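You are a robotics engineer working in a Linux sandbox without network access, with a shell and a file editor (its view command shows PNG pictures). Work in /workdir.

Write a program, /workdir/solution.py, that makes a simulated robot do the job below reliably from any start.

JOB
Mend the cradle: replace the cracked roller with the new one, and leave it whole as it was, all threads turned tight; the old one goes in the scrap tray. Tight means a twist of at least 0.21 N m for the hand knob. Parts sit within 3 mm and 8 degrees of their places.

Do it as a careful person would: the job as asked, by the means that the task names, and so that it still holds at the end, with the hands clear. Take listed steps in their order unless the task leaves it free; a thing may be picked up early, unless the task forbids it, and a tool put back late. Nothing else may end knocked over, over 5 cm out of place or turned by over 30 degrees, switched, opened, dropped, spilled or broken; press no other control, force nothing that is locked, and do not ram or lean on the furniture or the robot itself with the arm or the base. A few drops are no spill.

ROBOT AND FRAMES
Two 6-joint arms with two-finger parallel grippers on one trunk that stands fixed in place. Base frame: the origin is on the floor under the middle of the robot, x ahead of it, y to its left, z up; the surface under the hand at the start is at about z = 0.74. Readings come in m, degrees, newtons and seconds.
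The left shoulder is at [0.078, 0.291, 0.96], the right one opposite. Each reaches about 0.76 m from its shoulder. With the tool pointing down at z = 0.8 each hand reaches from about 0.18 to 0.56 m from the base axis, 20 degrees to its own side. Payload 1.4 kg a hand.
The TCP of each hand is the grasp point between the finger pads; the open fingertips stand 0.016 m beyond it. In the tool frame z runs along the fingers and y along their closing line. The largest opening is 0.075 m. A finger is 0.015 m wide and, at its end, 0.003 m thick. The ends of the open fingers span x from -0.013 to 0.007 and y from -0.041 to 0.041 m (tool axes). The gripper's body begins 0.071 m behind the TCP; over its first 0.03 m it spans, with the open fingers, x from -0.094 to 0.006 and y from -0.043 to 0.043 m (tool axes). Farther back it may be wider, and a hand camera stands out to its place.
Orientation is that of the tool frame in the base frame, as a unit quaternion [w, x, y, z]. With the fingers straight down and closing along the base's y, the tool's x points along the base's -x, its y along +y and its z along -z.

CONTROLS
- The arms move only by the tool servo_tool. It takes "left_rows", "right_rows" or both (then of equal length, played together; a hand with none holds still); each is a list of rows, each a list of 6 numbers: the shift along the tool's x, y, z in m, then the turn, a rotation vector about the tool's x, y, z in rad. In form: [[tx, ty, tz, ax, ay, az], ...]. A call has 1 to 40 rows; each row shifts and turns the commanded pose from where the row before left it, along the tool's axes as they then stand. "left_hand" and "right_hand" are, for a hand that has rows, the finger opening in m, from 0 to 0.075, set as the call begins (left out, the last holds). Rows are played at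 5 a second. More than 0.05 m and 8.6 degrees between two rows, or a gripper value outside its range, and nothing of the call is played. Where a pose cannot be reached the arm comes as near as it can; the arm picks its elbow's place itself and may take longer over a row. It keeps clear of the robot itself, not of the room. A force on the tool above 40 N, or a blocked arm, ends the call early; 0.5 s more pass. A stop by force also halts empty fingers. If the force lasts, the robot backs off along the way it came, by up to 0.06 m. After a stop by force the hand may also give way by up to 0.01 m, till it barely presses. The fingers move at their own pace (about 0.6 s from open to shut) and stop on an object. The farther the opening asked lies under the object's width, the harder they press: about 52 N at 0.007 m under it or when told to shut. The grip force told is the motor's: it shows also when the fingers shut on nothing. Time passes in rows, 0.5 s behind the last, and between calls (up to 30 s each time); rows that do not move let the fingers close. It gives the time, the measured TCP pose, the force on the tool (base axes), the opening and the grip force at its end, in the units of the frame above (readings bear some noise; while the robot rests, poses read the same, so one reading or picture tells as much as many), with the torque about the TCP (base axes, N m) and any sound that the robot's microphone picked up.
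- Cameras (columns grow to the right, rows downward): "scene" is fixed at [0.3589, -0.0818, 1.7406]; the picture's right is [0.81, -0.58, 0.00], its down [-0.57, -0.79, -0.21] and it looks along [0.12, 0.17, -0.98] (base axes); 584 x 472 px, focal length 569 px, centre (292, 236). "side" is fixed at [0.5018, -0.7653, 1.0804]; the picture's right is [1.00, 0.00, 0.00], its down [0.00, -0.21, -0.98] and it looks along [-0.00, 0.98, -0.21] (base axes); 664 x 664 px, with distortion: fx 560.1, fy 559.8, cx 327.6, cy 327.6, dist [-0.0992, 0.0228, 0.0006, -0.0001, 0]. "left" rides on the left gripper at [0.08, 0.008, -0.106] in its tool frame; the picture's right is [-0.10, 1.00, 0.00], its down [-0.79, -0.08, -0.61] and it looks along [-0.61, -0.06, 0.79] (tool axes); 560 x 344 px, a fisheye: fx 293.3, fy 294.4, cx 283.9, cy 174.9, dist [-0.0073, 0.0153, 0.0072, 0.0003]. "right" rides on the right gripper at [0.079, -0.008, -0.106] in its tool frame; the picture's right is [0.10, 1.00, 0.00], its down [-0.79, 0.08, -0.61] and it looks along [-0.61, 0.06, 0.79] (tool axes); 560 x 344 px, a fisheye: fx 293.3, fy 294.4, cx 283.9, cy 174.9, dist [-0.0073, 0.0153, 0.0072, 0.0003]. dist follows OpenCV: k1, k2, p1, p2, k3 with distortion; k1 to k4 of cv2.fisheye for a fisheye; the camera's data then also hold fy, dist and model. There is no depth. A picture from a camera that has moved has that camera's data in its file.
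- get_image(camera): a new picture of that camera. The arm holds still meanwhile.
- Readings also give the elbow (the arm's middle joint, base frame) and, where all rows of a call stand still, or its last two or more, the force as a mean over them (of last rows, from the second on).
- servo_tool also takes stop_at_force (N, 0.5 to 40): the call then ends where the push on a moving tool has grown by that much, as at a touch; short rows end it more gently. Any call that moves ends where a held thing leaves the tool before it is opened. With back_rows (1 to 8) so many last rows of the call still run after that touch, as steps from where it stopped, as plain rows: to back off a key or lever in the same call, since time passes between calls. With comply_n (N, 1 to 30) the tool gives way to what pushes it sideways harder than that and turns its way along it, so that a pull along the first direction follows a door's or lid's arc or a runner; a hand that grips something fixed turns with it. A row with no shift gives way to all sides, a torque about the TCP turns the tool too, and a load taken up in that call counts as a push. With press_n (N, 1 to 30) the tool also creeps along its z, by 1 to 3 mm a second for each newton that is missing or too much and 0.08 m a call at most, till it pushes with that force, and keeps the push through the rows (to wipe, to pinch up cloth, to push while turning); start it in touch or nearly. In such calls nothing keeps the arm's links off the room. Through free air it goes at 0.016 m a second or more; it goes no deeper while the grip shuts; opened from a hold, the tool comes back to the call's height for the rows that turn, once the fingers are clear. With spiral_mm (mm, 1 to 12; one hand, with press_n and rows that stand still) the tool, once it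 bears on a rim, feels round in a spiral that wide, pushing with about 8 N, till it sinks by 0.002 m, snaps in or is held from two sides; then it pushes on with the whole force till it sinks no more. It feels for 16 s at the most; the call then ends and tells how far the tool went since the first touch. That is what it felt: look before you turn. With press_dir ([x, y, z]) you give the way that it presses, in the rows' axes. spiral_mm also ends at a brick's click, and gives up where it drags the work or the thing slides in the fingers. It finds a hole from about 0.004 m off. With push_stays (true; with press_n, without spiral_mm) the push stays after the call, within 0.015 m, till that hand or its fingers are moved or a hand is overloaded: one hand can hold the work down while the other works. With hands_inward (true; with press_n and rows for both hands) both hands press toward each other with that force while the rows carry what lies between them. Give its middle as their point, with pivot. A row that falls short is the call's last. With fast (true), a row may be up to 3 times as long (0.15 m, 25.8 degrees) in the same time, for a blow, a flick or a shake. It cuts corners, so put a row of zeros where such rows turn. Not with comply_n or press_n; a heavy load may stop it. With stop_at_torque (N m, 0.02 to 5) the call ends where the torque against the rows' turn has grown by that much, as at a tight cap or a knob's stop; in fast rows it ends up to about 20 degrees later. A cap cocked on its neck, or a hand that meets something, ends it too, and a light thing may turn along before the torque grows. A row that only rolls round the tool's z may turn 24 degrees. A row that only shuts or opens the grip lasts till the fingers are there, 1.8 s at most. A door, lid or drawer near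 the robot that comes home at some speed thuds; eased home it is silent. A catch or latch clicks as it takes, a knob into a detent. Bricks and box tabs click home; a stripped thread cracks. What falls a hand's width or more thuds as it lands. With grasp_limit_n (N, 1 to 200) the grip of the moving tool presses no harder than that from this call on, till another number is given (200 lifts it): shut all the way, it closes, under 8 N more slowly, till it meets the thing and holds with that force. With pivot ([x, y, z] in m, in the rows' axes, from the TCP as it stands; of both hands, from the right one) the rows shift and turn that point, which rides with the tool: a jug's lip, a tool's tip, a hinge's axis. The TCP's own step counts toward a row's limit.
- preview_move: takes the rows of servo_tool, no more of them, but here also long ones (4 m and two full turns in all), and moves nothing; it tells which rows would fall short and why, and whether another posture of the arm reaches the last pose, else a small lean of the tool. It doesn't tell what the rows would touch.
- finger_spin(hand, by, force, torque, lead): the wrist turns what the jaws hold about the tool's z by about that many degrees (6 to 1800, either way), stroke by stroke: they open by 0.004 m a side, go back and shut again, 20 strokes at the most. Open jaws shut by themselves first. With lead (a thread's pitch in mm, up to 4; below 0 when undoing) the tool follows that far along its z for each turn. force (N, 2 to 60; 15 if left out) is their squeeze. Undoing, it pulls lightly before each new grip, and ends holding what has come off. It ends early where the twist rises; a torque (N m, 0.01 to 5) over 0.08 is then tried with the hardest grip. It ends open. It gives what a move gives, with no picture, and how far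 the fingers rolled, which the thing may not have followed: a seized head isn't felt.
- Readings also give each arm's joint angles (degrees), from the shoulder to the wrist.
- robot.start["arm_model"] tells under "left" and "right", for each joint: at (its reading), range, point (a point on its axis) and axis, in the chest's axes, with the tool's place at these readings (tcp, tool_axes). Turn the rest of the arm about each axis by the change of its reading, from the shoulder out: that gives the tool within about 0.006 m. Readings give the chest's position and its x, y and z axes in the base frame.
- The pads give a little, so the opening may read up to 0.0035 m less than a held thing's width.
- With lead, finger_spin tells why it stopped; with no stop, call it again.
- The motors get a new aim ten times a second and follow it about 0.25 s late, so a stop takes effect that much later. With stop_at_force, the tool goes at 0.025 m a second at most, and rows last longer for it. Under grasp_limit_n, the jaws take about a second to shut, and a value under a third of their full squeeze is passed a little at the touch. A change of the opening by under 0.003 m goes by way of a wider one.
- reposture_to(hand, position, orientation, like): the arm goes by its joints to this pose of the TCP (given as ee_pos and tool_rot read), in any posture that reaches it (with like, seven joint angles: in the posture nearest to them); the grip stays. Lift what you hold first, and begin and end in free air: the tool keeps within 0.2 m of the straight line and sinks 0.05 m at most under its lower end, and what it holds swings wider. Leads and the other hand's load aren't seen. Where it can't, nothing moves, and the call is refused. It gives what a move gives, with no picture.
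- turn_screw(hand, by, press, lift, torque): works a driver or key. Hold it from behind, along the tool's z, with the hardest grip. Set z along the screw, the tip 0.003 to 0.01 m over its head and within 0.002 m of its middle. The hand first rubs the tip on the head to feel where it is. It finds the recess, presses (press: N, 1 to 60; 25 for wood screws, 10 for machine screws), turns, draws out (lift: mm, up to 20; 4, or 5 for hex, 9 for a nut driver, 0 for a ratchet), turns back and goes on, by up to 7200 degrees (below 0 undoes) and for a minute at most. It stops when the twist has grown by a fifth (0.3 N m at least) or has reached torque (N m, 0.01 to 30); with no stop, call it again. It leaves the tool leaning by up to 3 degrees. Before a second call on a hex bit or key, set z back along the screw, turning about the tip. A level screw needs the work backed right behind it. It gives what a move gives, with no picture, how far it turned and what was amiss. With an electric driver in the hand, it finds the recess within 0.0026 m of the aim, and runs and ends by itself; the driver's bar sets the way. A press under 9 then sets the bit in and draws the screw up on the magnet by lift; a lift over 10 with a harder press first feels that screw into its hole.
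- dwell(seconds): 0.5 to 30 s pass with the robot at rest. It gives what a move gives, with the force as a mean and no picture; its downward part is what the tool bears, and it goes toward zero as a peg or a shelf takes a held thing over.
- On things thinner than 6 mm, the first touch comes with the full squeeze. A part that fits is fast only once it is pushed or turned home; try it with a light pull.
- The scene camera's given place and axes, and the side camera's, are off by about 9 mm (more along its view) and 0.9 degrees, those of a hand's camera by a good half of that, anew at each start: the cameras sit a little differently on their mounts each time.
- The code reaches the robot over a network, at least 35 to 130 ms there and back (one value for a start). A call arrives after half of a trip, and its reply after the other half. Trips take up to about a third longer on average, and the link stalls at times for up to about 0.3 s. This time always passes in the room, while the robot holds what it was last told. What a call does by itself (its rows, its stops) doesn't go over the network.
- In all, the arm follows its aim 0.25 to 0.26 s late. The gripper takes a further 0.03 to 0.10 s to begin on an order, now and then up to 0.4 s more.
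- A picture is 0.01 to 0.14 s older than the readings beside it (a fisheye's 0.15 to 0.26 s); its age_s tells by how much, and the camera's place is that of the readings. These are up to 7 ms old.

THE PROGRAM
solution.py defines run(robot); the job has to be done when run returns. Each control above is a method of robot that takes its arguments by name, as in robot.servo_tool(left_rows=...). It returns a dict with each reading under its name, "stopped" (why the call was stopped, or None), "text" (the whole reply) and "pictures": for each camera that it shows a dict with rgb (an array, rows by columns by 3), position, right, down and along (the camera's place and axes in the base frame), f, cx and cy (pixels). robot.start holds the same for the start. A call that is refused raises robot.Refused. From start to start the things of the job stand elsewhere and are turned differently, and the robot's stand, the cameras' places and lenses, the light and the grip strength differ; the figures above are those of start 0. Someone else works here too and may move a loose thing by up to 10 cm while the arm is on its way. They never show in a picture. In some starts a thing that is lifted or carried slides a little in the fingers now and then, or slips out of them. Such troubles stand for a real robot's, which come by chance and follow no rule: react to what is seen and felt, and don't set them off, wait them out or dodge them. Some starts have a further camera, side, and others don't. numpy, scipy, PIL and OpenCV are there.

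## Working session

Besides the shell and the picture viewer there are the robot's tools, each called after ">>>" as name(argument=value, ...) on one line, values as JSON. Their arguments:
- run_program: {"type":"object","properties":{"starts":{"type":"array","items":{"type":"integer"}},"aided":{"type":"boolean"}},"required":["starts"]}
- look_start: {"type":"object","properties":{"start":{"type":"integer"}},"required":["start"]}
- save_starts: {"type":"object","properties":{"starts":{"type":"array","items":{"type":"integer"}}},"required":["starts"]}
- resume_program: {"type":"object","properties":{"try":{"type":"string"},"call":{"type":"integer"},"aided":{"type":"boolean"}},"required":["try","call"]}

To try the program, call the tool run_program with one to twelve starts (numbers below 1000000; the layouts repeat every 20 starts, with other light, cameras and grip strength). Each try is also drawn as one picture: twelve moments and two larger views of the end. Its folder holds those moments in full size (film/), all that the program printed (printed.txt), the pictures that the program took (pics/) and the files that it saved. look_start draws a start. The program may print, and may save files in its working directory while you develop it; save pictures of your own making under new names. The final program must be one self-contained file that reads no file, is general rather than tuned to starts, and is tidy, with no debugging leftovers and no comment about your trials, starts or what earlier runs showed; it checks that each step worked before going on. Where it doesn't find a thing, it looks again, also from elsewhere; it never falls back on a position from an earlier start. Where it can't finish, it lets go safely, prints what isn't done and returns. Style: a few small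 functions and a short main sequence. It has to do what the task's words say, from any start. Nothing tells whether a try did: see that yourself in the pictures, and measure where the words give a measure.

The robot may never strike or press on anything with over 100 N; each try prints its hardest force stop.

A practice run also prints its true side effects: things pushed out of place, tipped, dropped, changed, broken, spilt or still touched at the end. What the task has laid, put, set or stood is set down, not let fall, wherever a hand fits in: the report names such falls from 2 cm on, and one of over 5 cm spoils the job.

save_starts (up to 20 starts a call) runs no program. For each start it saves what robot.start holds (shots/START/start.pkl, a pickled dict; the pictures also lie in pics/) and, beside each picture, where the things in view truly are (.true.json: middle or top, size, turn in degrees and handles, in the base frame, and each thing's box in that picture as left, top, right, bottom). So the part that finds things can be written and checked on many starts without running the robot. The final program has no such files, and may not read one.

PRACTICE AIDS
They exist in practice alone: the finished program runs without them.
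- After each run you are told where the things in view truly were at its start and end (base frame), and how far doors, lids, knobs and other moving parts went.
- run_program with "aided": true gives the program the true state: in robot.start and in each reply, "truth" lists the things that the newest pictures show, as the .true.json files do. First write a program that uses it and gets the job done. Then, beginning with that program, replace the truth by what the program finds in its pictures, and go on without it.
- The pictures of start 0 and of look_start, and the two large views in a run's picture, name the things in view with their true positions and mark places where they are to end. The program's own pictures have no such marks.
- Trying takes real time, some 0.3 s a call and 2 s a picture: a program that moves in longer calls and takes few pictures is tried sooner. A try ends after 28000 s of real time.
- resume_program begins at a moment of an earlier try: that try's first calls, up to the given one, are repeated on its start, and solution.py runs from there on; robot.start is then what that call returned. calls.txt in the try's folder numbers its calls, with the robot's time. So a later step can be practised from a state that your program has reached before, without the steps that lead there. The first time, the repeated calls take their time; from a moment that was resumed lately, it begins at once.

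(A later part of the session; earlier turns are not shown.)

```bash
cd /workdir/dev && wc -l head.py geo.py chain.py arm.py shapes.py fitting.py things.py top.py eye.py bench.py plans.py moves.py knobs.py job.py rec.py; cat mk.sh build.sh; cat head.py geo.py arm.py
```

```text
    9 head.py
   48 geo.py
   61 chain.py
  179 arm.py
  119 shapes.py
  160 fitting.py
  122 things.py
   90 top.py
   68 eye.py
  104 bench.py
   91 plans.py
  228 moves.py
   99 knobs.py
  130 job.py
   66 rec.py
 1574 total
./build.sh head geo chain arm shapes fitting things top eye bench plans moves knobs job rec
#!/bin/bash
cd /workdir/dev; cat $(for f in "$@"; do echo $f.py; done) > ../solution.py; python -c "import ast;ast.parse(open('../solution.py').read())"
python lint.py
from dataclasses import dataclass, field, replace
from itertools import accumulate, product

import cv2
import numpy as np
from scipy import ndimage, optimize
from scipy.spatial.transform import Rotation

UP = np.array([0.0, 0.0, 1.0])

# ------------------------------------------------------------------ poses

def pose(xyz=(0, 0, 0), turn=(0, 0, 0)):
    """4x4 pose from a place and a rotation vector."""
    T = np.eye(4)
    T[:3, :3] = cv2.Rodrigues(np.array(turn, float))[0]
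    T[:3, 3] = xyz
    return T


def shift(x=0.0, y=0.0, z=0.0):
    return pose((x, y, z))


def yawed(degrees):
    return pose(turn=(0, 0, np.radians(degrees)))


def pointing(towards, tilt=0.0, lean=0.0):
    """A tool that points down, tilted about its closing line towards a heading and leant sideways (degrees)."""
    return yawed(towards) @ pose(turn=np.radians([lean, -tilt, 0])) @ np.diag([-1.0, 1, -1, 1])


def inverse(T):
    return np.linalg.inv(T)


def rotvec(T):
    return Rotation.from_matrix(T[..., :3, :3].reshape(-1, 3, 3)).as_rotvec().reshape(T.shape[:-2] + (3,))


def apply(T, points):
    return np.asarray(points) @ np.swapaxes(T[..., :3, :3], -1, -2) + (T[:3, 3] if T.ndim == 2 else T[..., None, :3, 3])


def heading(vector):
    return np.degrees(np.arctan2(vector[..., 1], vector[..., 0]))


def unit(v):
    return v / np.maximum(np.linalg.norm(v, axis=-1, keepdims=True), 1e-12)


def upright(T, z):
    """T stood level at the height z."""
    return shift(*T[:2, 3], z) @ yawed(heading(T[:, 1]) - 90)


# ------------------------------------------------------------------ moving a soft arm

BACKLASH = np.radians([0.22, 0.11, 0.06, 0.14, 0.15, 0.08])  # how far a moving joint trails its own reading
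OPEN = 0.075


class Trouble(Exception):
    """A step did not go as it should."""


class Arm:
    """An arm whose joints trail their command and read a few degrees off. `told` is the arm as it reads and
    `true` the arm as its camera shows it to be; `aim` is the commanded posture and `q` the one that is read."""

    def __init__(self, robot, side):
        self.robot, self.side = robot, side
        self.told, self.true = Chain(robot.start, side), Chain(robot.start, side)
        self.read(robot.start)
        self.aim, self.offset, self.unladen = self.q, np.zeros(6), np.zeros(6)
        self.opening, self.parked = OPEN, False
        self.mount = inverse(View(robot.start["pictures"][side]).pose) @ self.reading

    def read(self, reply):
        w, x, y, z = reply[self.side + "_tool_rot"]
        self.reading = pose(reply[self.side + "_ee_pos"], Rotation.from_quat([x, y, z, w]).as_rotvec())
        q = np.radians(reply[self.side + "_joint angles"])[JOINTS]
        self.q = q + self.told.step(self.reading, q, damping=0.25)
        self.width, self.twist = reply[self.side + "_gripper_width"], reply[self.side + "_wrist_torque"][2]

    @property
    def lead(self):
        """How far each joint's command has to be ahead to move it; the shoulder's grows with its load."""
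        reach = np.linalg.norm((apply(self.reading, [-0.04, 0, -0.13]) - self.told.points[0])[:2])
        return np.radians([0.4, 0.4 + 2.9 * reach, 1.1, 1.3, 1.05, 1.0])

    @property
    def slack(self):
        return np.clip(self.aim - self.offset - self.q, -self.lead, self.lead)

    @property
    def posture(self):
        return self.q - BACKLASH * self.slack / self.lead

    @property
    def pose(self):
        return self.true.forward(self.posture)

    def rows(self, before, after, pace):
        for count in range(1, 400):
            poses = self.told.forward(np.linspace(before, after, count + 1))
            steps = inverse(poses[:-1]) @ poses[1:]
            rows = np.c_[steps[:, :3, 3], rotvec(steps)]
            if (np.linalg.norm(rows.reshape(-1, 2, 3), axis=2) < [0.04, np.radians(pace)]).all():
                return rows.round(7).tolist()

    def play(self, aims, opening=None, pace=8.0, **options):
        """Command these postures in turn, at up to pace degrees a row."""
        aims = np.clip(aims, *(self.told.limits + [[-0.055], [0.055]]))
        rows = [row for before, aim in zip([self.aim, *aims], aims) for row in self.rows(before, aim, pace)]
        if opening is not None:
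            self.opening = options[self.side + "_hand"] = opening
        if pace > 8.5:
            options["fast"] = True
        self.aim, self.parked = aims[-1], False
        for first in range(0, len(rows), 40):
            reply = self.robot.servo_tool(**{self.side + "_rows": rows[first:first + 40]}, **options)
            self.read(reply)
            if reply["stopped"] or "out of reach" in reply["text"]:
                self.hold()
                say("   short", np.degrees(aims[-1] - self.q))  #D
                if reply["stopped"] or abs(aims[-1] - self.q).max() > np.radians(8):
                    raise Trouble(f"the {self.side} arm {reply['stopped'] or 'fell short'}")
                return

    def still(self):
        """Wait till the arm swings no more."""
        for _ in range(10):
            before = self.reading
            self.read(self.robot.dwell(seconds=0.5))
            if np.linalg.norm(self.reading - before) < 0.002:
                return

    def hold(self):
        """Command the posture that the arm is in, after a call that left the command somewhere else."""
        self.aim = np.clip(self.q + self.offset, *self.told.limits)
        T = self.told.forward(self.aim)
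        self.read(self.robot.reposture_to(hand=self.side, position=T[:3, 3].tolist(),
                                          orientation=np.roll(Rotation.from_matrix(T[:3, :3]).as_quat(), 1).tolist(),
                                          like=np.degrees(np.insert(self.aim, 2, 0)).tolist()))

    def follow(self, postures, **options):
        """Go through these postures with each joint's command ahead by its friction."""
        lead, slack, aims = self.lead, self.slack, [self.aim] * ("opening" in options)
        for index, (before, after) in enumerate(zip([self.posture, *postures], postures)):
            slack = np.clip(slack + 30 * (after - before), -lead, lead)
            aims += [posture + self.offset + slack * (1 + BACKLASH / lead) for posture in (before, after)[index > 0:]]
        self.play(aims, **options)

    def postures(self, poses, near=None):
        """The postures for a path of tool poses, each next to the one before."""
        return list(accumulate(poses, lambda q, T: self.true.solve(T, q, beyond=0.03)[0],
                               initial=self.q if near is None else near))[1:]

    def line(self, T, step=0.012):
        """The postures on a straight line to the tool pose T."""
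        start = self.pose
        way, turn = T[:3, 3] - start[:3, 3], rotvec(inverse(start) @ T)
        count = int(max(np.linalg.norm(way) / step, np.linalg.norm(turn) / 0.1)) + 1
        return self.postures([shift(*way * s) @ start @ pose(turn=turn * s) for s in np.arange(1, count + 1) / count])

    def nudge(self, q, way, turns=(0, 0, 0)):
        """The change of the posture q that shifts the TCP a little way while joints 1, 3 and 6 turn as given."""
        rates, change = self.true.linearise(np.eye(4), q)[1][:, :3], np.zeros(6)
        change[[0, 2, 5]] = np.radians(turns)
        rest = rates[[1, 3, 4]]
        change[[1, 3, 4]] = np.linalg.solve(rest @ rest.T + 2e-4 * np.eye(3), rest @ (way - change @ rates))
        return change

    def land(self, T, within=0.002, lever=0.02, tries=4):
        """Come down to the tool pose T in free air, till points a lever away from the TCP are near enough. The
        joints always come in the same way, so what friction then leaves over is the same each time, and is learnt."""
        via = self.line(shift(z=0.006) @ T)
        goal = self.postures([T], via[-1])[0]
        run_up, offsets, miss = self.nudge(goal, -0.006 * UP, (0.4, 0.4, 1.0)), (self.offset, self.unladen), np.inf
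        for count in range(1, tries + 4):
            self.follow([*via[:-1], *(goal - run_up * rest for rest in (1, 1, 0.5, 0.15, 0, 0))])
            self.offset = np.clip(self.offset + 0.6 * self.true.step(T, self.posture, damping=0.02), -0.07, 0.07)
            if self.opening:
                self.unladen = self.offset
            via, before = [], miss
            miss = np.linalg.norm(self.true.linearise(T, self.posture)[0] * [1, 1, 0.5, lever / 2, lever / 2, lever])
            say("      land", err(self.pose, T), "q3 %.0f" % np.degrees(self.q[2]))  #D
            if miss < (within if count < tries else 0.007):
                return
            if before > 0.007 and miss > max(0.007, 0.8 * before):
                break
        self.offset, self.unladen = offsets
        raise Trouble(f"something is in the way of the {self.side} hand")

    def settle(self, depth):
        """Go on down, by depth at most, till something bears the hand."""
        heights = [np.inf, self.pose[2, 3]]
        while len(heights) < 4 + depth / 0.005:
            step = self.nudge(self.q, -0.0025 * UP)
            self.play([self.aim + step, self.aim + 2 * step])
            heights.append(self.pose[2, 3])
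            if heights[-3] - heights[-1] < 0.003:
                break
        say("      sink", -np.diff(heights[1:]) * 1000)  #D

    def sweep(self, length):
        """Slide what the fingers hold away from the shoulder, over what bears it, till it sinks in."""
        start, out = self.pose[:3, 3], yawed(self.true.azimuth(self.pose))[:3, 0]
        for _ in range(12):
            gone = self.pose[:3, 3] - start
            if gone @ out > length or gone[2] < -0.0025:
                break
            self.play([self.aim + self.nudge(self.q, 0.0015 * out - 0.0005 * UP)])
        say("      sweep", _, "%.1f of %.1f dz %.1f" % (gone @ out * 1000, length * 1000, gone[2] * 1000))  #D

    def feel_for_hole(self, width=4):
        """Press straight down and feel round in a spiral till what the fingers hold sinks in."""
        self.read(self.robot.servo_tool(**{self.side + "_rows": [[0] * 6] * 3}, press_n=6, spiral_mm=width,
                                        press_dir=(-self.pose[2, :3]).tolist()))
        say("      spiral", REC.last["stopped"], [x for x in REC.last["text"].split("\n") if ":" not in x[:26] or "spiral" in x or "touch" in x])  #D
        self.hold()

    def rise(self, height, step=0.006):
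        self.follow(self.line(shift(z=height) @ self.pose, step))

    def grip(self, opening):
        self.play([self.aim] * 2, opening)

    def release(self, opening):
        """Stop pushing on, or bearing, what the fingers hold, and open them."""
        slack, self.offset = self.slack, self.unladen
        self.play([self.q + self.offset + 0.5 * slack])
        self.grip(opening)
```

```bash
cd /workdir/dev && cat moves.py knobs.py job.py
```

```text
# ------------------------------------------------------------------ getting about

def ladder(arm, q, top):
    """The postures straight above q, up to a height."""
    T = arm.true.forward(q)
    return [q] + arm.postures([shift(z=z) @ T for z in np.arange(top - T[2, 3], 0.003, -0.025)[::-1]], q)


def bowed(arm, start, end, inward):
    """The postures from one to another, with the tool drawn in towards the shoulder on the way."""
    across = np.linspace(start, end, 9)
    tools, bow = arm.true.forward(across), inward * np.sin(np.linspace(0, np.pi, 9))[:, None]
    tools[:, :2, 3] -= unit(tools[:, :2, 3] - arm.true.points[0, :2]) * bow
    return arm.true.solve(tools, across, beyond=0.03)[0][::2] if inward else across[::8]


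def travel(bench, arm, T, chain=None, **options):
    """Bring the tool to the pose T: up, across as low as is safe, and down."""
    for other in bench.arms:
        if other is not arm and not chain:
            park(bench, other)
    goal, margin, ways = (chain or arm.true).solve(T)[0], 0.025 if bench.hands else 0.06, []
    hull = np.vstack([hand_hull(OPEN)] + [corners(placed(load.at, load.parts)) for load in bench.held(arm)])
    for level in np.arange(min(arm.pose[2, 3], T[2, 3]), 1.08, 0.012):
        up, down = ladder(arm, arm.q, level), ladder(arm, goal, level)
        for inward in (0, 0.05, 0.1, 0.15, 0.2):
            across = bowed(arm, up[-1], down[-1], inward)
            q = ndimage.zoom(across, (25 / len(across), 1), order=1)
            gap = min(bench.clearance(arm, q, hull).min(), apply(arm.true.forward(q), hull)[..., 2].min() - TABLE, margin)
            ways.append((level + inward / 4 + 2000 * (margin - gap) ** 2, [*up[1:], *across, *down[::-1], *[goal] * 3]))
            ways[-1] += (level, inward, gap)  #D
        if min(way[0] for way in ways) < level + 0.012:
            break
    say("   travel", arm.side, np.array(min(ways, key=lambda way: way[0])[2:]) * 1000, T[:3, 3] * 1000)  #D
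    arm.follow(min(ways, key=lambda way: way[0])[1], **options)
    say("      arrived", err(arm.pose, T)) if bench.held(arm) else 0  #D


def park(bench, arm):
    """Fold an arm to its side, out of the other's way and out of the scene camera's view."""
    if not arm.parked:
        shoulder = arm.told.points[0]
        T = shift(*shoulder[:2], 1.02) @ yawed(80 * np.sign(shoulder[1])) @ shift(0.22) @ pointing(0)
        travel(bench, arm, T, arm.told)
        arm.parked = True


def viewpoint(bench, arm, point, back, extra=0, yaw=0, lean=0):
    """A tool pose from which the hand's camera sees a point, tilted no more than the reach asks for."""
    target = shift(*point)
    tools = np.array([target @ pointing(arm.true.azimuth(target), tilt + extra, lean) @ yawed(yaw * share) @ shift(z=-back)
                      for share in (1, 0.6, 0.3) for tilt in range(0, 60, 3)])
    tools[:, 2, 3] = tools[:, 2, 3].clip(TABLE + 0.15)
    q, ok = arm.true.solve(tools)
    ok &= (q[:, 2] > 0.5) & (bench.clearance(arm, q, hand_hull(OPEN)) > 0.04)
    return tools[np.argmax(ok)] if ok.any() else None


def calibrate(bench, arm):
    """Learn how the arm really stands, from up to six pictures of the cradle; tells whether the arm is of use."""
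    arm.true, cradle, shots = Chain(bench.robot.start, arm.side), bench.cradle.at, []
    for x, *way in ((0, 0.13, 5, 0, 0), (0, 0.1, 0, 0, -15), (0.06, 0.11, 0, 45, 0), (-0.05, 0.08, 10, 70, 0),
                    (0, 0.1, 25, 0, 15), (-0.05, 0.09, 10, -70, 0), (0.05, 0.14, 15, -40, 10), (0, 0.16, 15, 35, -10)):
        T = viewpoint(bench, arm, apply(cradle, [x, 0, DECK]), *way)
        if T is not None and len(shots) < 6:
            travel(bench, arm, T)
            shots.append((hand_picture(arm), arm.posture))
    if len(shots) < 4:
        return False
    arm.mount = find_mount(arm, [shot for shot, _ in shots])
    model, sightings, worst = bench.model(bench.cradle), [], np.inf
    for shot, q in shots:
        view, expected = hand_view(arm, shot, arm.true.forward(q)), cradle
        if not sightings:
            expected = spot(view, model, heading(cradle[:, 0]) + np.arange(-12, 13, 4), around(cradle, 0.08))[0][1]
        found = fit(view, expected, model, (0.02, 0.02, 0.02, 5, 5, 5), span=45)
        say("   cal %.2f" % found.share(), err(found.pose, cradle))  #D
        globals()["shot"](view, found)  #D
        if found.share() > 0.55:
            sightings.append((q, cradle @ inverse(found.pose) @ arm.true.forward(q)))
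            worst = fit_joints(arm, sightings)
    say("calib", arm.side, len(sightings), round(worst, 1), np.degrees(arm.true.rest - arm.told.rest), arm.true.base[:3, 3] * 1000)  #D
    if len(sightings) < 4 or worst > 12:
        arm.true = Chain(bench.robot.start, arm.side)
        raise Trouble(f"the {arm.side} hand's pictures of the cradle do not agree")
    return True


def seek(bench, thing, lost):
    """Look for a lost thing with the hands' cameras: over where it was last, then all round."""
    outlooks = [(arm, apply(shift(*arm.true.points[0, :2], TABLE) @ yawed(angle), [reach, 0, 0]))
                for arm in bench.hands or bench.arms for reach in (0.35, 0.55) for angle in (0, -35, 35, -70, 70)]
    if thing.at is not None:
        last = np.r_[thing.at[:2, 3], TABLE]
        outlooks = sorted(outlooks + [(arm, last) for arm in bench.hands], key=lambda outlook: np.linalg.norm(outlook[1] - last))
    for arm, point in outlooks:
        T = viewpoint(bench, arm, point, 0.2)
        if T is not None:
            travel(bench, arm, T, opening=OPEN)
            view = hand_view(arm, hand_picture(arm), arm.pose)
            view.hiding += bench.leaflet + [bench.trunk] + bench.solids(lost + [bench.tray])
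            bench.find(view, thing, 0.4, lost)
            if thing not in lost:
                return
    raise Trouble(f"the {thing.name} is nowhere to be seen")


# ------------------------------------------------------------------ taking, laying and fitting things

def reach_for(bench, arm, thing, grasp):
    """Bring the open fingers round a thing, looking at it on the way."""
    travel(bench, arm, thing.pose @ grasp @ shift(z=-0.06), opening=thing.opening)
    bench.look(arm, thing, span=45)
    arm.land(thing.pose @ grasp @ shift(z=-0.028), within=0.004)
    bench.look(arm, thing)
    arm.land(thing.pose @ grasp, tries=3)


def take(bench, arm, thing, grasp):
    say("take", thing.name, arm.side, grasp[:3, 3] * 1000, "tool z", (thing.pose @ grasp)[:3, 2], versus(bench, thing))  #D
    reach_for(bench, arm, thing, grasp)
    arm.grip(0)
    say("   width", arm.width, versus(bench, thing))  #D
    check_grip(arm, thing)
    thing.at, thing.holder = inverse(grasp), arm
    lifted = shift(z=0.035) @ arm.pose
    arm.rise(0.035, step=0.005)
    say("   risen", err(arm.pose, lifted))  #D
    arm.land(lifted, within=0.004, lever=0.1, tries=3)
    bench.look(arm)
    say("   lifted", versus(bench, thing))  #D


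def let_go(arm, thing):
    arm.release(thing.opening)
    arm.follow(arm.line(arm.pose @ shift(z=-0.035)))


def best_turn(bench, thing, goals):
    """The goal, turned in a way that makes no difference to the thing, that suits the hand that holds it best."""
    goals = goals[:, None] @ thing.turns
    return best_of(strain(bench, thing.holder, goals @ inverse(thing.at), thing.opening), f"put the {thing.name} there")


def set_down(bench, thing, place):
    """Lower a held thing onto a place right under it and let go."""
    arm = thing.holder
    arm.land(shift(z=0.012) @ place @ inverse(thing.at), within=0.004, tries=2)
    arm.settle(0.03)
    check_grip(arm, thing)
    if thing.pose[2, 3] > place[2, 3] + 0.015:
        raise Trouble(f"something is in the way under the {thing.name}")
    thing.pass_to(None)
    thing.at = upright(thing.at, thing.at[2, 3])
    let_go(arm, thing)
    say("   laid", thing.name, "dz %.1f" % ((thing.at[2, 3] - place[2, 3]) * 1000), versus(bench, thing))  #D


def lay(bench, thing, place):
    travel(bench, thing.holder, shift(z=0.03) @ place @ inverse(thing.at))
    thing.holder.still()
    set_down(bench, thing, place)


def lay_aside(bench, thing):
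    """Lay a held thing on the free place that suits its hand best."""
    places, costs = free_places(bench, thing)
    places = places[:, None] @ thing.turns[::3]
    costs = costs[:, None] + strain(bench, thing.holder, places @ inverse(thing.at), thing.opening)
    lay(bench, thing, places[best_of(costs, f"put the {thing.name} aside")])


def bring_near(bench, thing, goals):
    """Move a thing to a free place from which some hand can take it to one of the goals."""
    picks, puts = pick_costs(bench, thing, thing.pose, bench.hands), put_costs(bench, thing, goals, bench.hands)
    hand, grasp = best_of(picks, f"reach the {thing.name}")
    take(bench, bench.hands[hand], thing, thing.grasps[grasp])
    places, costs = free_places(bench, thing)
    ways = np.transpose(np.unravel_index(np.argsort(puts + thing.awkward, axis=None)[:20], puts.shape))
    costs = costs + np.min([puts[hand, grasp] + strain(bench, bench.hands[hand], places @ thing.grasps[grasp], thing.opening)
                            for hand, grasp in ways], axis=0)
    best = np.argsort(costs)[:300]
    places = places[best, None] @ thing.turns[::3]
    costs = costs[best, None] + strain(bench, thing.holder, places @ inverse(thing.at), thing.opening)
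    lay(bench, thing, places[best_of(costs, f"bring the {thing.name} nearer")])


def carry_costs(bench, thing, goals):
    return pick_costs(bench, thing, thing.pose, bench.hands) + put_costs(bench, thing, goals, bench.hands)


def fetch(bench, thing, goals):
    """Take a thing so that the same hand can bring it to one of the goals."""
    costs = carry_costs(bench, thing, goals)
    if not np.isfinite(costs).any():
        bring_near(bench, thing, goals)
        costs = carry_costs(bench, thing, goals)
    hand, grasp = best_of(costs, f"carry the {thing.name} to its place")
    take(bench, bench.hands[hand], thing, thing.grasps[grasp])


def insert(bench, thing, turn):
    """Fit a held thing into its seat in the cradle."""
    arm, (clear, mouth, seated), lever = thing.holder, thing.heights, np.linalg.norm(thing.feet[0])

    def over_seat(height):
        return shift(z=height) @ bench.seat(thing) @ turn @ inverse(thing.at)

    def heights():
        return (apply(thing.pose, thing.feet) - apply(bench.seat(thing) @ turn, thing.feet))[:, 2]

    travel(bench, arm, over_seat(clear + 0.02))
    bench.look(arm, bench.cradle, span=30)
    arm.land(over_seat(clear + 0.008), within=0.003, lever=lever)
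    for _ in range(5):
        for height, within in ((clear, 0.002), (mouth, 0.001)):
            bench.look(arm, bench.cradle)
            arm.land(over_seat(height), within, lever, tries=6)
        say("   above", err(thing.pose, bench.seat(thing) @ turn), "true", in_cradle(bench, thing))  #D
        for lower in (lambda: arm.settle(mouth + 0.005), arm.feel_for_hole):
            lower()
            bench.look(arm, bench.cradle)
            say("   down", heights() * 1000, "true", in_cradle(bench, thing))  #D
            if heights().max() < seated:
                return
        arm.rise(clear + 0.004 - heights().min())
    raise Trouble(f"the {thing.name} does not go into its place")

# ------------------------------------------------------------------ the hand knobs

def arc(arm, axis, tilt, start, end, step, rise=0.0):
    """The postures that take the fingers round a knob from one heading to another."""
    shares = np.linspace(0, 1, int(np.ceil(abs(end - start) / step)) + 1)[1:]
    return arm.postures([shift(z=rise * s) @ axis @ knob_grasps([start + (end - start) * s], [tilt])[0] for s in shares])


def knob_axis(knob):
    return shift(*knob.pose[:3, 3])


def swing(knob, strokes, start, end):
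    """Open the fingers and take them round the knob to the start of a stroke."""
    arm, over = strokes.arm, shift(z=0.012) @ knob_axis(knob)
    arm.grip(knob.opening)
    arm.follow(arc(arm, over, strokes.tilt, start, start + (end - start) / 100, strokes.step)
               + arc(arm, over, strokes.tilt, start, end, strokes.step), pace=20)
    arm.land(knob_axis(knob) @ knob_grasps([end], [strokes.tilt])[0], within=0.003, tries=3)


def engage(bench, knob, strokes, end):
    """Bring the open fingers round a knob on its stud, at this end of the strokes."""
    middle = (strokes.low + strokes.high) / 2
    reach_for(bench, strokes.arm, knob, inverse(knob.pose) @ knob_axis(knob) @ knob_grasps([middle], [strokes.tilt])[0])
    swing(knob, strokes, middle, end)


def comes_off(arm, grasp):
    """Whether the knob that is held with this tool pose follows a light pull, and goes on following."""
    grasp = shift(z=max(grasp[2, 3] - arm.pose[2, 3], 0)) @ arm.pose
    for height in (0.008, 0.023):
        arm.follow(arm.line(shift(z=height) @ grasp, 0.004))
        say("   pull %.1f" % ((arm.pose[2, 3] - grasp[2, 3]) * 1000))  #D
        if arm.pose[2, 3] < grasp[2, 3] + height / 2:
            arm.follow(arm.line(grasp, 0.004))
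            return False
    return True


def unscrew(bench, knob):
    """Turn a knob off its stud and lay it on the table."""
    if knob.holder is bench.cradle:
        strokes = plan_strokes(bench, knob)
        arm, span = strokes.arm, strokes.high - strokes.low
        engage(bench, knob, strokes, strokes.low)
        for _ in range(int(10 * 360 / span)):
            rise = PITCH * span / 360 * (knob.at[2, 3] < STUD - 0.005)
            arm.grip(0)
            arm.follow(arc(arm, knob_axis(knob), strokes.tilt, strokes.low, strokes.high, strokes.step, rise), pace=20)
            check_grip(arm, knob)
            knob.at = shift(z=rise) @ knob.at
            say("   stroke", arm.width, err(arm.pose, knob_axis(knob) @ knob_grasps([strokes.high], [strokes.tilt])[0]), "true", in_cradle(bench, knob))  #D
            if knob.at[2, 3] > DECK + 5.4 * PITCH and comes_off(arm, knob_axis(knob) @ knob_grasps([0], [strokes.tilt])[0]):
                break
            swing(knob, strokes, strokes.high, strokes.low)
        else:
            raise Trouble("a hand knob does not come off")
        knob.at, knob.holder = inverse(knob_grasps([0], [strokes.tilt])[0]), arm
        bench.look(arm)
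        lay_aside(bench, knob)


def tighten(bench, knob, strokes):
    """Turn a knob that the fingers are round down its stud: in long strokes, then in short steps, and in very short
    ones once the twist grows, till it is well past what the job asks for."""
    arm, now, turned, twists = strokes.arm, strokes.high, 0, [0.08] * 3
    while turned < 9 * 360:
        if now < strokes.low + 3:
            swing(knob, strokes, now, strokes.high)
            now = strokes.high
        if arm.opening:
            arm.grip(0)
        step = 4 if twists[-1] > np.median(twists) + 0.1 else 60 if knob.at[2, 3] > DECK + 1.5 * PITCH else 18
        step = min(step, now - strokes.low)
        arm.follow(arc(arm, knob_axis(knob), strokes.tilt, now, now - step, 8, -PITCH * step / 360))
        check_grip(arm, knob)
        now, turned, knob.at = now - step, turned + step, shift(z=max(-PITCH * step / 360, DECK - knob.at[2, 3])) @ knob.at
        twists.append(arm.twist)
        say("   stroke %.0f now %.0f lag %.1f twist %.2f" % (step, now, (heading(arm.pose[:, 1]) - now) % 180 - 90, arm.twist), arm.width, "true", in_cradle(bench, knob), versus(bench, bench.cradle))  #D
        if twists[-1] > np.median(twists) + 0.33:
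            say("   tight", turned, np.array(twists[-12:]), np.median(twists), "true", in_cradle(bench, knob))  #D
            return let_go(arm, knob)
    raise Trouble("a hand knob does not get tight")


def screw_on(bench, knob):
    """Put a knob back on its stud and tighten it."""
    strokes = plan_strokes(bench, knob)
    if knob.holder is bench.cradle:
        engage(bench, knob, strokes, strokes.high)
    else:
        grasps = knob_grasps(range(0, 360, 15), [strokes.tilt])
        grasp = best_of(strain(bench, strokes.arm, knob.pose @ grasps, knob.opening), "reach the hand knob")
        take(bench, strokes.arm, knob, grasps[grasp])
        insert(bench, knob, yawed(strokes.high + 90 - heading((bench.seat(knob) @ inverse(knob.at))[:, 1])))
        knob.at, knob.holder = shift(z=6.4 * PITCH) @ bench.seats[knob], bench.cradle
    tighten(bench, knob, strokes)

# ------------------------------------------------------------------ the job

def get_ready(bench):
    """Find the things and calibrate the arms that can get at the cradle."""
    bench.survey()
    hands = [arm for arm in bench.arms if np.linalg.norm((bench.cradle.at[:3, 3] - arm.told.points[0])[:2]) < 0.66]
    bench.hands = [arm for arm in hands if calibrate(bench, arm)]
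    if not bench.hands:
        raise Trouble("the cradle is out of reach")


def room_from_trunk(bench, places):
    """How far a roller that is lowered to these places stays from the trunk."""
    return apply(inverse(bench.trunk.at) @ places, bench.old.feet)[..., 0].min(-1) - SLAB.box[1, 0]


def draw_tray_out(bench, goal):
    """Draw the tray by its rim to a goal a little way off."""
    tray = bench.tray
    if 0.008 < np.linalg.norm(goal - tray.at[:3, 3]) < 0.045:
        hand, grasp = best_of(pick_costs(bench, tray, tray.at, bench.hands), "reach the scrap tray")
        arm = bench.hands[hand]
        reach_for(bench, arm, tray, tray.grasps[grasp])
        arm.grip(0.01)
        way = shift(*(goal - tray.at[:3, 3])[:2])
        arm.follow(arm.line(way @ arm.pose, 0.005))
        tray.at = way @ tray.at
        let_go(arm, tray)
        bench.survey()


def make_room(bench):
    """Get the tray out from under the trunk, if that is where it stands, and keep a place free for the frame."""
    tray = bench.tray.at
    if room_from_trunk(bench, tray) < 0.012:
        attempt(bench, draw_tray_out, apply(tray, [0, 0.035 * np.sign(tray[0, 1]), 0]))
    bench.kept = grown(under(placed(plan_aside(bench, bench.frame)[2], bench.frame.parts)), 0.02)


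def lay_new_roller_ready(bench):
    """If the new roller can only be had by an awkward grasp, lay it where it can be taken well."""
    goals = shift(z=0.02) @ bench.seat(bench.new)[None]
    say("   direct %.1f" % carry_costs(bench, bench.new, goals).min())  #D
    if carry_costs(bench, bench.new, goals).min() > 5:
        bring_near(bench, bench.new, goals)


def lift_frame_off(bench):
    if bench.frame.holder is bench.cradle:
        arm, grasp, _ = plan_aside(bench, bench.frame)
        take(bench, arm, bench.frame, grasp)
        lay_aside(bench, bench.frame)


def in_tray(bench):
    return (abs((inverse(bench.tray.at) @ bench.old.pose)[:2, 3]) < 0.04).all()


def scrap_old_roller(bench):
    old = bench.old
    if in_tray(bench):
        return
    spots = np.array([shift(x, y, old.height + 0.004) for x, y in [(0, 0), *circle(0.012, 4)]])
    room = room_from_trunk(bench, bench.tray.at @ spots)
    spots = spots[room >= min(0.025, room.max())]
    fetch(bench, old, bench.tray.at @ spots)
    index, turn = best_turn(bench, old, bench.tray.at @ spots)
    place = spots[index] @ old.turns[turn]
    travel(bench, old.holder, shift(z=0.06) @ bench.tray.at @ place @ inverse(old.at))
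    bench.look(old.holder, bench.tray, span=45)
    set_down(bench, old, bench.tray.at @ place)


def put_back(bench, thing):
    """Fit the new roller or the frame into the cradle."""
    fetch(bench, thing, bench.seat(thing)[None])
    arm = thing.holder
    insert(bench, thing, thing.turns[best_turn(bench, thing, bench.seat(thing)[None])[1]])
    thing.at, thing.holder = bench.seats[thing], bench.cradle
    let_go(arm, thing)
    say("   put", in_cradle(bench, thing))  #D


def recover(bench):
    """Get both hands empty and clear, and look at the table anew."""
    for arm in bench.arms:
        if arm.parked:
            continue
        for load in bench.held(arm):
            if not load.width[0] < arm.width < load.width[1]:
                load.pass_to(None)
        if not bench.held(arm) and not arm.opening:
            arm.release(min(OPEN, arm.width + 0.014))
        arm.rise(0.03)
        for load in bench.held(arm):
            lay_aside(bench, load)
    bench.survey()


def attempt(bench, step, *arguments):
    """Do a step; after trouble, recover and do it again."""
    for tries_left in range(4, -1, -1):
        try:
            say("STEP", step.__name__)  #D
            if tries_left < 4:
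                recover(bench)
            return step(bench, *arguments)
        except Trouble as trouble:
            say("TROUBLE", trouble)  #D
            if not tries_left:
                raise


def job(robot):
    bench = Bench(robot)
    attempt(bench, get_ready)
    make_room(bench)
    attempt(bench, lay_new_roller_ready)
    for knob in bench.knobs:
        attempt(bench, unscrew, knob)
    attempt(bench, lift_frame_off)
    attempt(bench, scrap_old_roller)
    attempt(bench, put_back, bench.new)
    attempt(bench, put_back, bench.frame)
    for knob in bench.knobs[::-1]:
        attempt(bench, screw_on, knob)
    for arm in bench.hands:
        park(bench, arm)
```

```bash
cd /workdir/dev && cat things.py eye.py bench.py
```

```text
# ------------------------------------------------------------------ the things

TABLE = 0.74
AXLE, RIM, DECK, STUD = 0.0425, 0.052, 0.058, 0.071    # heights in the cradle: rollers, body, frame, studs
SLOTS, STUDS, TABS = (-0.056, 0.0, 0.056), (-0.102, 0.102), (-0.074, 0.074)
PITCH = 0.00125
ROLLS = (0, -15, 15, -30, 30, -42, 42, -54, 54)        # of the hand about a roller's axis
SPOOL, FINGERS = Spool(), (Finger(1), Finger(-1))
PALM = Prism([rectangle(0.06, 0.06) - [0.052, 0]], -0.2, -0.06)
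LOBES = Prism([circle(0.0144 + 0.0014 * np.cos(np.arange(36) * np.pi / 3), 36)], 0.0053, 0.0158, spacing=0.0015)
HUB = Prism([circle(0.0078, 24)], 0, 0.0053)
PLATE = Prism([rectangle(0.114, 0.08), rectangle(0.0858, 0.0613)[::-1]], 0, 0.006, top_only=True)
WINDOW = Prism([rectangle(0.0858, 0.0613)[::-1]], 0, 0.006, top_only=True)
TAB = Prism([rectangle(0.018, 0.012)], -0.004, 0.004)
WALLS = Prism([rectangle(0.112, 0.0798), rectangle(0.092, 0.0605)[::-1]], 0, RIM, top_only=True)
PIN = Prism([circle(0.004, 8)], RIM, STUD)
TRAY = Prism([rectangle(0.055, 0.095)], 0.012, 0.035)
CARD = Prism([rectangle(0.24, 0.15) + [0, 0.15]], -0.15, 0)
SLAB = Prism([rectangle(0.16, 0.42)], -0.06, 0, spacing=0.01)
BODY = [Part(Prism([rectangle(0.165, 0.425)], 0.785, 0.9), np.eye(4))] + [     # what the robot keeps its hands out of
    Part(Prism([rectangle(0.065, 0.065)], 0.9, 1.0), shift(0.078, y)) for y in (-0.291, 0.291)]


@dataclass(eq=False)
class Thing:
    """A thing, and its pose `at` in the frame of its holder: the cradle, an arm or (None) the room."""
    name: str
    parts: list
    height: float               # of its origin, when it lies on the table
    doubt: tuple                # how far from its expected pose a hand's camera may find it
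    grasps: np.ndarray = None   # tool poses in its frame, and how awkward each is
    awkward: object = 0.0
    opening: float = OPEN       # of the fingers round it, and on it
    width: tuple = None
    turns: np.ndarray = None    # the turns that leave it the same
    feet: tuple = None          # the points that go into the cradle, and their heights over their seats
    heights: tuple = None       # when it is clear of the cradle, just short of going in, and in
    at: np.ndarray = None
    holder: object = None

    @property
    def pose(self):
        return self.at if self.holder is None else self.holder.pose @ self.at

    def pass_to(self, holder):
        self.at, self.holder = self.pose if holder is None else inverse(holder.pose) @ self.pose, holder


def fingers(width, paint=None):
    return [Part(finger, shift(y=finger.side * width / 2), paint, solid=not paint) for finger in FINGERS]


def pinch(height, towards, tilt):
    """The tool pose whose pads meet at this height over the origin."""
    return shift(z=height) @ pointing(towards, tilt) @ shift(0.001, 0, -0.008)


def knob_grasps(headings, tilts):
    return np.array([pinch(0.0135, towards, tilt) for tilt in tilts for towards in headings])


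def rolled(degrees):
    return pose(turn=(0, np.radians(degrees), 0))


def roller(name, paint):
    ways = np.array(list(product(ROLLS, (0, -0.012, 0.012, -0.025, 0.025), (-90, 90), (0, -18, -9, 15, 25, 35, 45))))
    grasps = [shift(y=y) @ rolled(roll) @ pinch(0.003 if abs(roll) > 30 else -0.002, towards, tilt)
              for roll, y, towards, tilt in ways]
    turns = [yawed(end) @ rolled(roll) for end in (0, 180) for roll in range(-90, 91, 6)]
    return Thing(name, [Part(SPOOL, np.eye(4), paint, (0.0003, 0.001, 0, 0, 0, 0.2))], SPOOL.end,
                 (0.012, 0.012, 0.006, 6, 0, 6), np.array(grasps), (ways[:, 0] / 40) ** 2 + (ways[:, 1] / 0.02) ** 2,
                 0.046, (0.022, 0.043), np.array(turns), ((0, -0.07, 0), (0, 0.07, 0)), (0.04, 0.019, 0.008))


def keeper_frame():
    grasps = [shift(y=y) @ pinch(0.0225, towards, tilt) for y in TABS for towards in (0, 180) for tilt in range(0, 41, 8)]
    parts = [Part(PLATE, np.eye(4), "any")] + [Part(TAB, pose((0, y, 0.018), (np.pi / 2, 0, 0)), "any") for y in TABS]
    return Thing("keeper frame", parts, 0, (0.006, 0.006, 0.002, 0.5, 0.5, 3), np.array(grasps), 0, 0.022,
                 (0.004, 0.011), np.eye(4)[None], [(x, 0, 0) for x in STUDS], (0.029, 0.025, 0.009))


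def hand_knob():
    parts = [Part(LOBES, np.eye(4), "dark", (0, 0, 0, 0, 0, 20)), Part(HUB, np.eye(4), "dark")]
    return Thing("hand knob", parts, 0, (0.01, 0.01, 0.001, 0, 0, 0), knob_grasps(range(0, 360, 15), range(0, 46, 5)),
                 0, 0.058, (0.024, 0.034), np.array([yawed(angle) for angle in range(0, 360, 10)]),
                 ((0.01, 0, 0), (-0.01, 0, 0)), (0.021, 0.018, 0.0105))


def scrap_tray():
    grasps = [shift(y=y) @ pinch(0.027, towards, tilt) for y in (-0.091, 0.091) for towards in (0, 180) for tilt in (0, 15)]
    return Thing("scrap tray", [Part(TRAY, np.eye(4), "red")], 0, (0.015, 0.015, 0.002, 0.5, 0.5, 6), np.array(grasps), 0, 0.035)


def hand_hull(width):
    """Points on the edges of the hand, its camera and the wrist, in the tool's frame."""
    lines = [[(0.01, 0, -0.11), (0.098, 0, -0.118), (0.098, 0, -0.095), (0.07, 0, -0.095)]]
    for side in (1, -1):
        inner, outer = side * width / 2, side * max(width / 2 + 0.032, 0.055)
        lines += [[(-0.065, inner, -0.056), (-0.007, inner, 0.016), (0.006, inner + side * 0.003, 0.016),
                   (0.008, inner + side * 0.006, -0.014), (0.01, inner + side * 0.032, -0.056), (0.01, outer, -0.1),
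                   (0.035, side * 0.035, -0.12), (0.035, side * 0.035, -0.25)],
                  [(0.01, outer, -0.056), (-0.094, outer, -0.056), (-0.094, 0, -0.056), (-0.094, outer, -0.1),
                   (-0.06, side * 0.04, -0.25)],
                  [(0.098, side * 0.02, -0.095), (0.07, side * 0.02, -0.095)]]
    return np.vstack([p for line in lines for p in (line, along_edges(np.array(line), 0.025)[0])])


def distance(parts, points):
    """How far each set of points stays from the boxes of the parts."""
    gap = np.full(points.shape[:-2], np.inf)
    for part in parts:
        local = apply(inverse(part.at), points)
        gap = np.minimum(gap, np.maximum(part.shape.box[0] - local, local - part.shape.box[1]).max(-1).min(-1))
    return gap


def corners(parts):
    """Points along the underside of these parts."""
    rims = [(part, np.array(list(product(*part.shape.box.T)))[[0, 2, 6, 4, 0]]) for part in parts]
    return np.vstack([apply(part.at, points) for part, rim in rims for points in (rim, along_edges(rim, 0.03)[0])])


# ------------------------------------------------------------------ the cameras

def picture(robot, camera):
    return robot.get_image(camera=camera)["pictures"][camera]


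def hand_picture(arm):
    arm.still()
    return picture(arm.robot, arm.side)


def hand_view(arm, shot, tool):
    """The view of a hand's camera, with the tool at this pose."""
    view = View(shot)
    view.pose, view.hiding = tool @ inverse(arm.mount), placed(tool, fingers(arm.width) + [Part(PALM, np.eye(4))])
    return view


def find_mount(arm, shots):
    """The tool's pose in its camera's frame, from the fingers: they alone stay dark in all the pictures."""
    view = View({**shots[-1], "rgb": np.max([shot["rgb"] for shot in shots], axis=0)})
    doubt = (0.005, 0.005, 0.005, 0.35, 0.35, 0.35)
    return inverse(view.pose) @ fit(view, arm.reading, fingers(arm.width, "dark"), doubt, span=18).pose


def fit_joints(arm, sightings):
    """Set the joints' offsets and the arm's base so that each posture gives the tool pose that was seen in it;
    returns the worst miss that is left."""
    postures, tools = (np.array(x) for x in zip(*sightings))
    scale = np.r_[[0.05] * 6, 0.02, 0.02, 0.005]

    def misses(x):
        arm.true.rest, arm.true.base = arm.told.rest + (x * scale)[:6], shift(*(x * scale)[6:])
        return arm.true.linearise(tools, postures)[0] / np.repeat([0.0007, 0.004], 3)

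    best = optimize.least_squares(lambda x: np.r_[misses(x).ravel(), x], np.zeros(9), loss="soft_l1", f_scale=2)
    return abs(misses(best.x)).max()


def sight(view, expected, parts, doubt, span=0):
    """The best fit of a model; a lone knob's lobes are tried in three positions."""
    phases = (0, 20, 40) if parts[0].shape is LOBES else (0,)
    return max((fit(view, expected, [replace(part, at=part.at @ yawed(phase)) for part in parts], doubt, span)
                for phase in phases), key=Fit.share)


def check_grip(arm, thing):
    if not thing.width[0] < arm.width < thing.width[1]:
        raise Trouble(f"the fingers are not on the {thing.name}")


def track(view, arm, load):
    """Correct the pose of a thing in the fingers, where it may have slid or swivelled."""
    check_grip(arm, load)
    parts, doubt = placed(load.at, load.parts), (0.003, 0.0007, 0.003, 2, 4, 1)
    found = sight(view, arm.pose, parts, doubt)
    if found.share() < 0.8:
        slides = [pose((x, 0, z), (0, np.radians(angle), 0)) for x, z, angle in product(
            (0, -0.008, 0.008), (0, 0.006), (0, -8, 8, -16, 16, -26, 26))]
        found = max([found] + [sight(view, arm.pose @ slide, parts, doubt) for slide in slides],
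                    key=lambda other: other.share() + 0.08 * (other is found))
    say("   hand", load.name, "%.2f" % found.share(), sum(found.seen), err(inverse(arm.pose) @ found.pose, np.eye(4)))  #D
    shot(view, found)  #D
    load.at = inverse(arm.pose) @ found.pose @ load.at
    if found.share() < 0.4:
        raise Trouble(f"the {load.name} has slid in the fingers")

# ------------------------------------------------------------------ the bench: what lies where

class Bench:
    """The arms and the things. Poses are in the frame of the scene camera, to which the arms are calibrated."""

    def __init__(self, robot):
        self.robot = robot
        self.arms, self.hands = [Arm(robot, side) for side in ("left", "right")], []
        self.cradle = Thing("cradle", [Part(WALLS, np.eye(4), "any")] + [Part(PIN, shift(x)) for x in STUDS], 0,
                            (0.004, 0.004, 0.002, 0.5, 0.5, 1.5))
        self.tray, self.old, self.new = scrap_tray(), roller("cracked roller", "brown"), roller("new roller", "green")
        self.sound = [roller("roller", "green") for _ in SLOTS[1:]]
        self.frame, self.knobs = keeper_frame(), [hand_knob() for _ in STUDS]
        self.things = [self.cradle, self.tray, self.old, self.new, *self.sound, self.frame, *self.knobs]
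        self.assemble(0)
        self.trunk, self.leaflet = Part(SLAB, shift(z=0.85)), []
        self.bare, self.kept = np.zeros(GRID.shape[:2], bool), False

    def assemble(self, slot):
        """Set each part's seat in the cradle, with the cracked roller in this slot."""
        rollers = self.sound[:slot] + [self.old] + self.sound[slot:]
        self.seats = {self.frame: shift(z=RIM), **{knob: shift(x, 0, DECK) for knob, x in zip(self.knobs, STUDS)},
                      **{thing: shift(x, 0, AXLE) for thing, x in zip(rollers, SLOTS)}}
        for thing, seat in self.seats.items():
            thing.at, thing.holder = seat, self.cradle
        self.seats[self.new] = self.seats[self.old]

    def seat(self, thing):
        return self.cradle.pose @ self.seats[thing]

    def held(self, holder):
        return [thing for thing in self.things if thing.holder is holder]

    def model(self, thing):
        """A thing's parts with those of all that it holds. Of the shut cradle's own edges only the window's are clear."""
        parts = thing.parts + [part for other in self.held(thing) for part in placed(other.at, other.parts)]
        if self.frame.holder is not thing:
            return parts
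        return [replace(part, paint=None) if part.paint == "any" else part for part in parts] + [
            Part(WINDOW, self.frame.at, "light", (0.0005, 0.0005, 0, 0, 0, 0.3), solid=False)]

    def solids(self, but=()):
        """The parts of all that has been found and that no hand holds, where they are."""
        return [part for thing in self.held(None) if thing.at is not None for other in [thing, *self.held(thing)]
                if thing not in but and other not in but for part in placed(other.pose, other.parts)]

    def clearance(self, arm, q, points):
        """How far points that ride with the tool stay from obstacles, in each posture. The robot goes by its
        readings when it keeps clear of itself."""
        return np.minimum(distance(self.solids() + self.leaflet + [self.trunk], apply(arm.true.forward(q), points)),
                          distance(BODY, apply(arm.told.forward(q), points)))

    def find(self, view, thing, radius, lost):
        """Search a picture for a lost thing on the table, within a radius of where it was last."""
        allowed, headings = True, np.arange(0, 180, 6)
        if thing.at is not None:
            allowed, headings = around(thing.at, radius), heading(thing.at[:, 0]) + headings - 90
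        elif thing is self.cradle:
            self.assemble(max(range(3), key=lambda slot: self.assemble(slot) or spot(view, self.model(thing), headings)[0][0]))
        model, unknown = placed(shift(z=thing.height), self.model(thing)), ~grown(under(self.solids(lost + [self.frame, self.tray])), 0.006)
        fits = [(score, fit(view, place, model, (0.006, 0.006, 0, 0, 0, 4), reaches=(6, 4, 3, 2, 2)))
                for score, place in spot(view, model, headings[:1] if thing in self.knobs else headings, allowed, unknown)[:4]]
        score, found = max(fits, key=lambda match: match[0] + match[1].share())
        say("   find", thing.name, radius, "%.2f %.2f" % (score, found.share()), sum(found.seen), versus(self, thing, found.pose @ shift(z=thing.height)))  #D
        if score > 0.15 and score + found.share() > 0.95:
            thing.at = found.pose @ shift(z=thing.height)
            lost.remove(thing)

    def survey(self):
        """Find all loose things: from above, with the arms out of the way, and what is hidden there from the hands."""
        for arm in self.arms:
            park(self, arm)
        view, lost = View(picture(self.robot, "scene")), self.held(None)
        self.trunk.at = max((fit(view, shift(x, 0, 0.85), [Part(SLAB, np.eye(4), "dark")], (0.01, 0, 0, 0, 0, 1))
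                             for x in (0, -0.015, 0.015)), key=lambda found: found.share() - 10 * abs(found.pose[0, 3])).pose
        view.hiding = self.leaflet + placed(shift(x=0.008), [self.trunk])
        for radius, thing in product((0.03, 0.4), self.held(None)):
            if thing in lost:
                self.find(view, thing, radius, lost)
        known, seeds = grown(under(self.solids(lost)), 0.025), under(self.solids(lost + self.things[2:]))
        if seeds.any():
            self.bare = bare_table(view, seeds) | self.bare & known
            self.leaflet = self.leaflet or find_leaflet(view, self.bare, known)
        while lost:
            seek(self, lost[0], lost)

    def look(self, arm, thing=None, span=15):
        """Correct, by the arm's camera, the pose of what its hand holds and that of a thing in view."""
        view = hand_view(arm, hand_picture(arm), arm.pose)
        hand = view.hiding
        for load in self.held(arm):
            view.hiding = hand + self.solids()
            track(view, arm, load)
            hand = hand + placed(load.pose, load.parts)
        if thing:
            thing = thing.holder or thing
            view.hiding = hand + self.solids(but=[thing])
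            found = sight(view, thing.at if thing.height else upright(thing.at, thing.at[2, 3]), self.model(thing), thing.doubt, span)
            say("   look", thing.name, "%.2f" % found.share(), sum(found.seen), err(found.pose, thing.at))  #D
            shot(view, found)  #D
            if found.share() < 0.45:
                raise Trouble(f"the {thing.name} is not where it was")
            thing.at = found.pose
```

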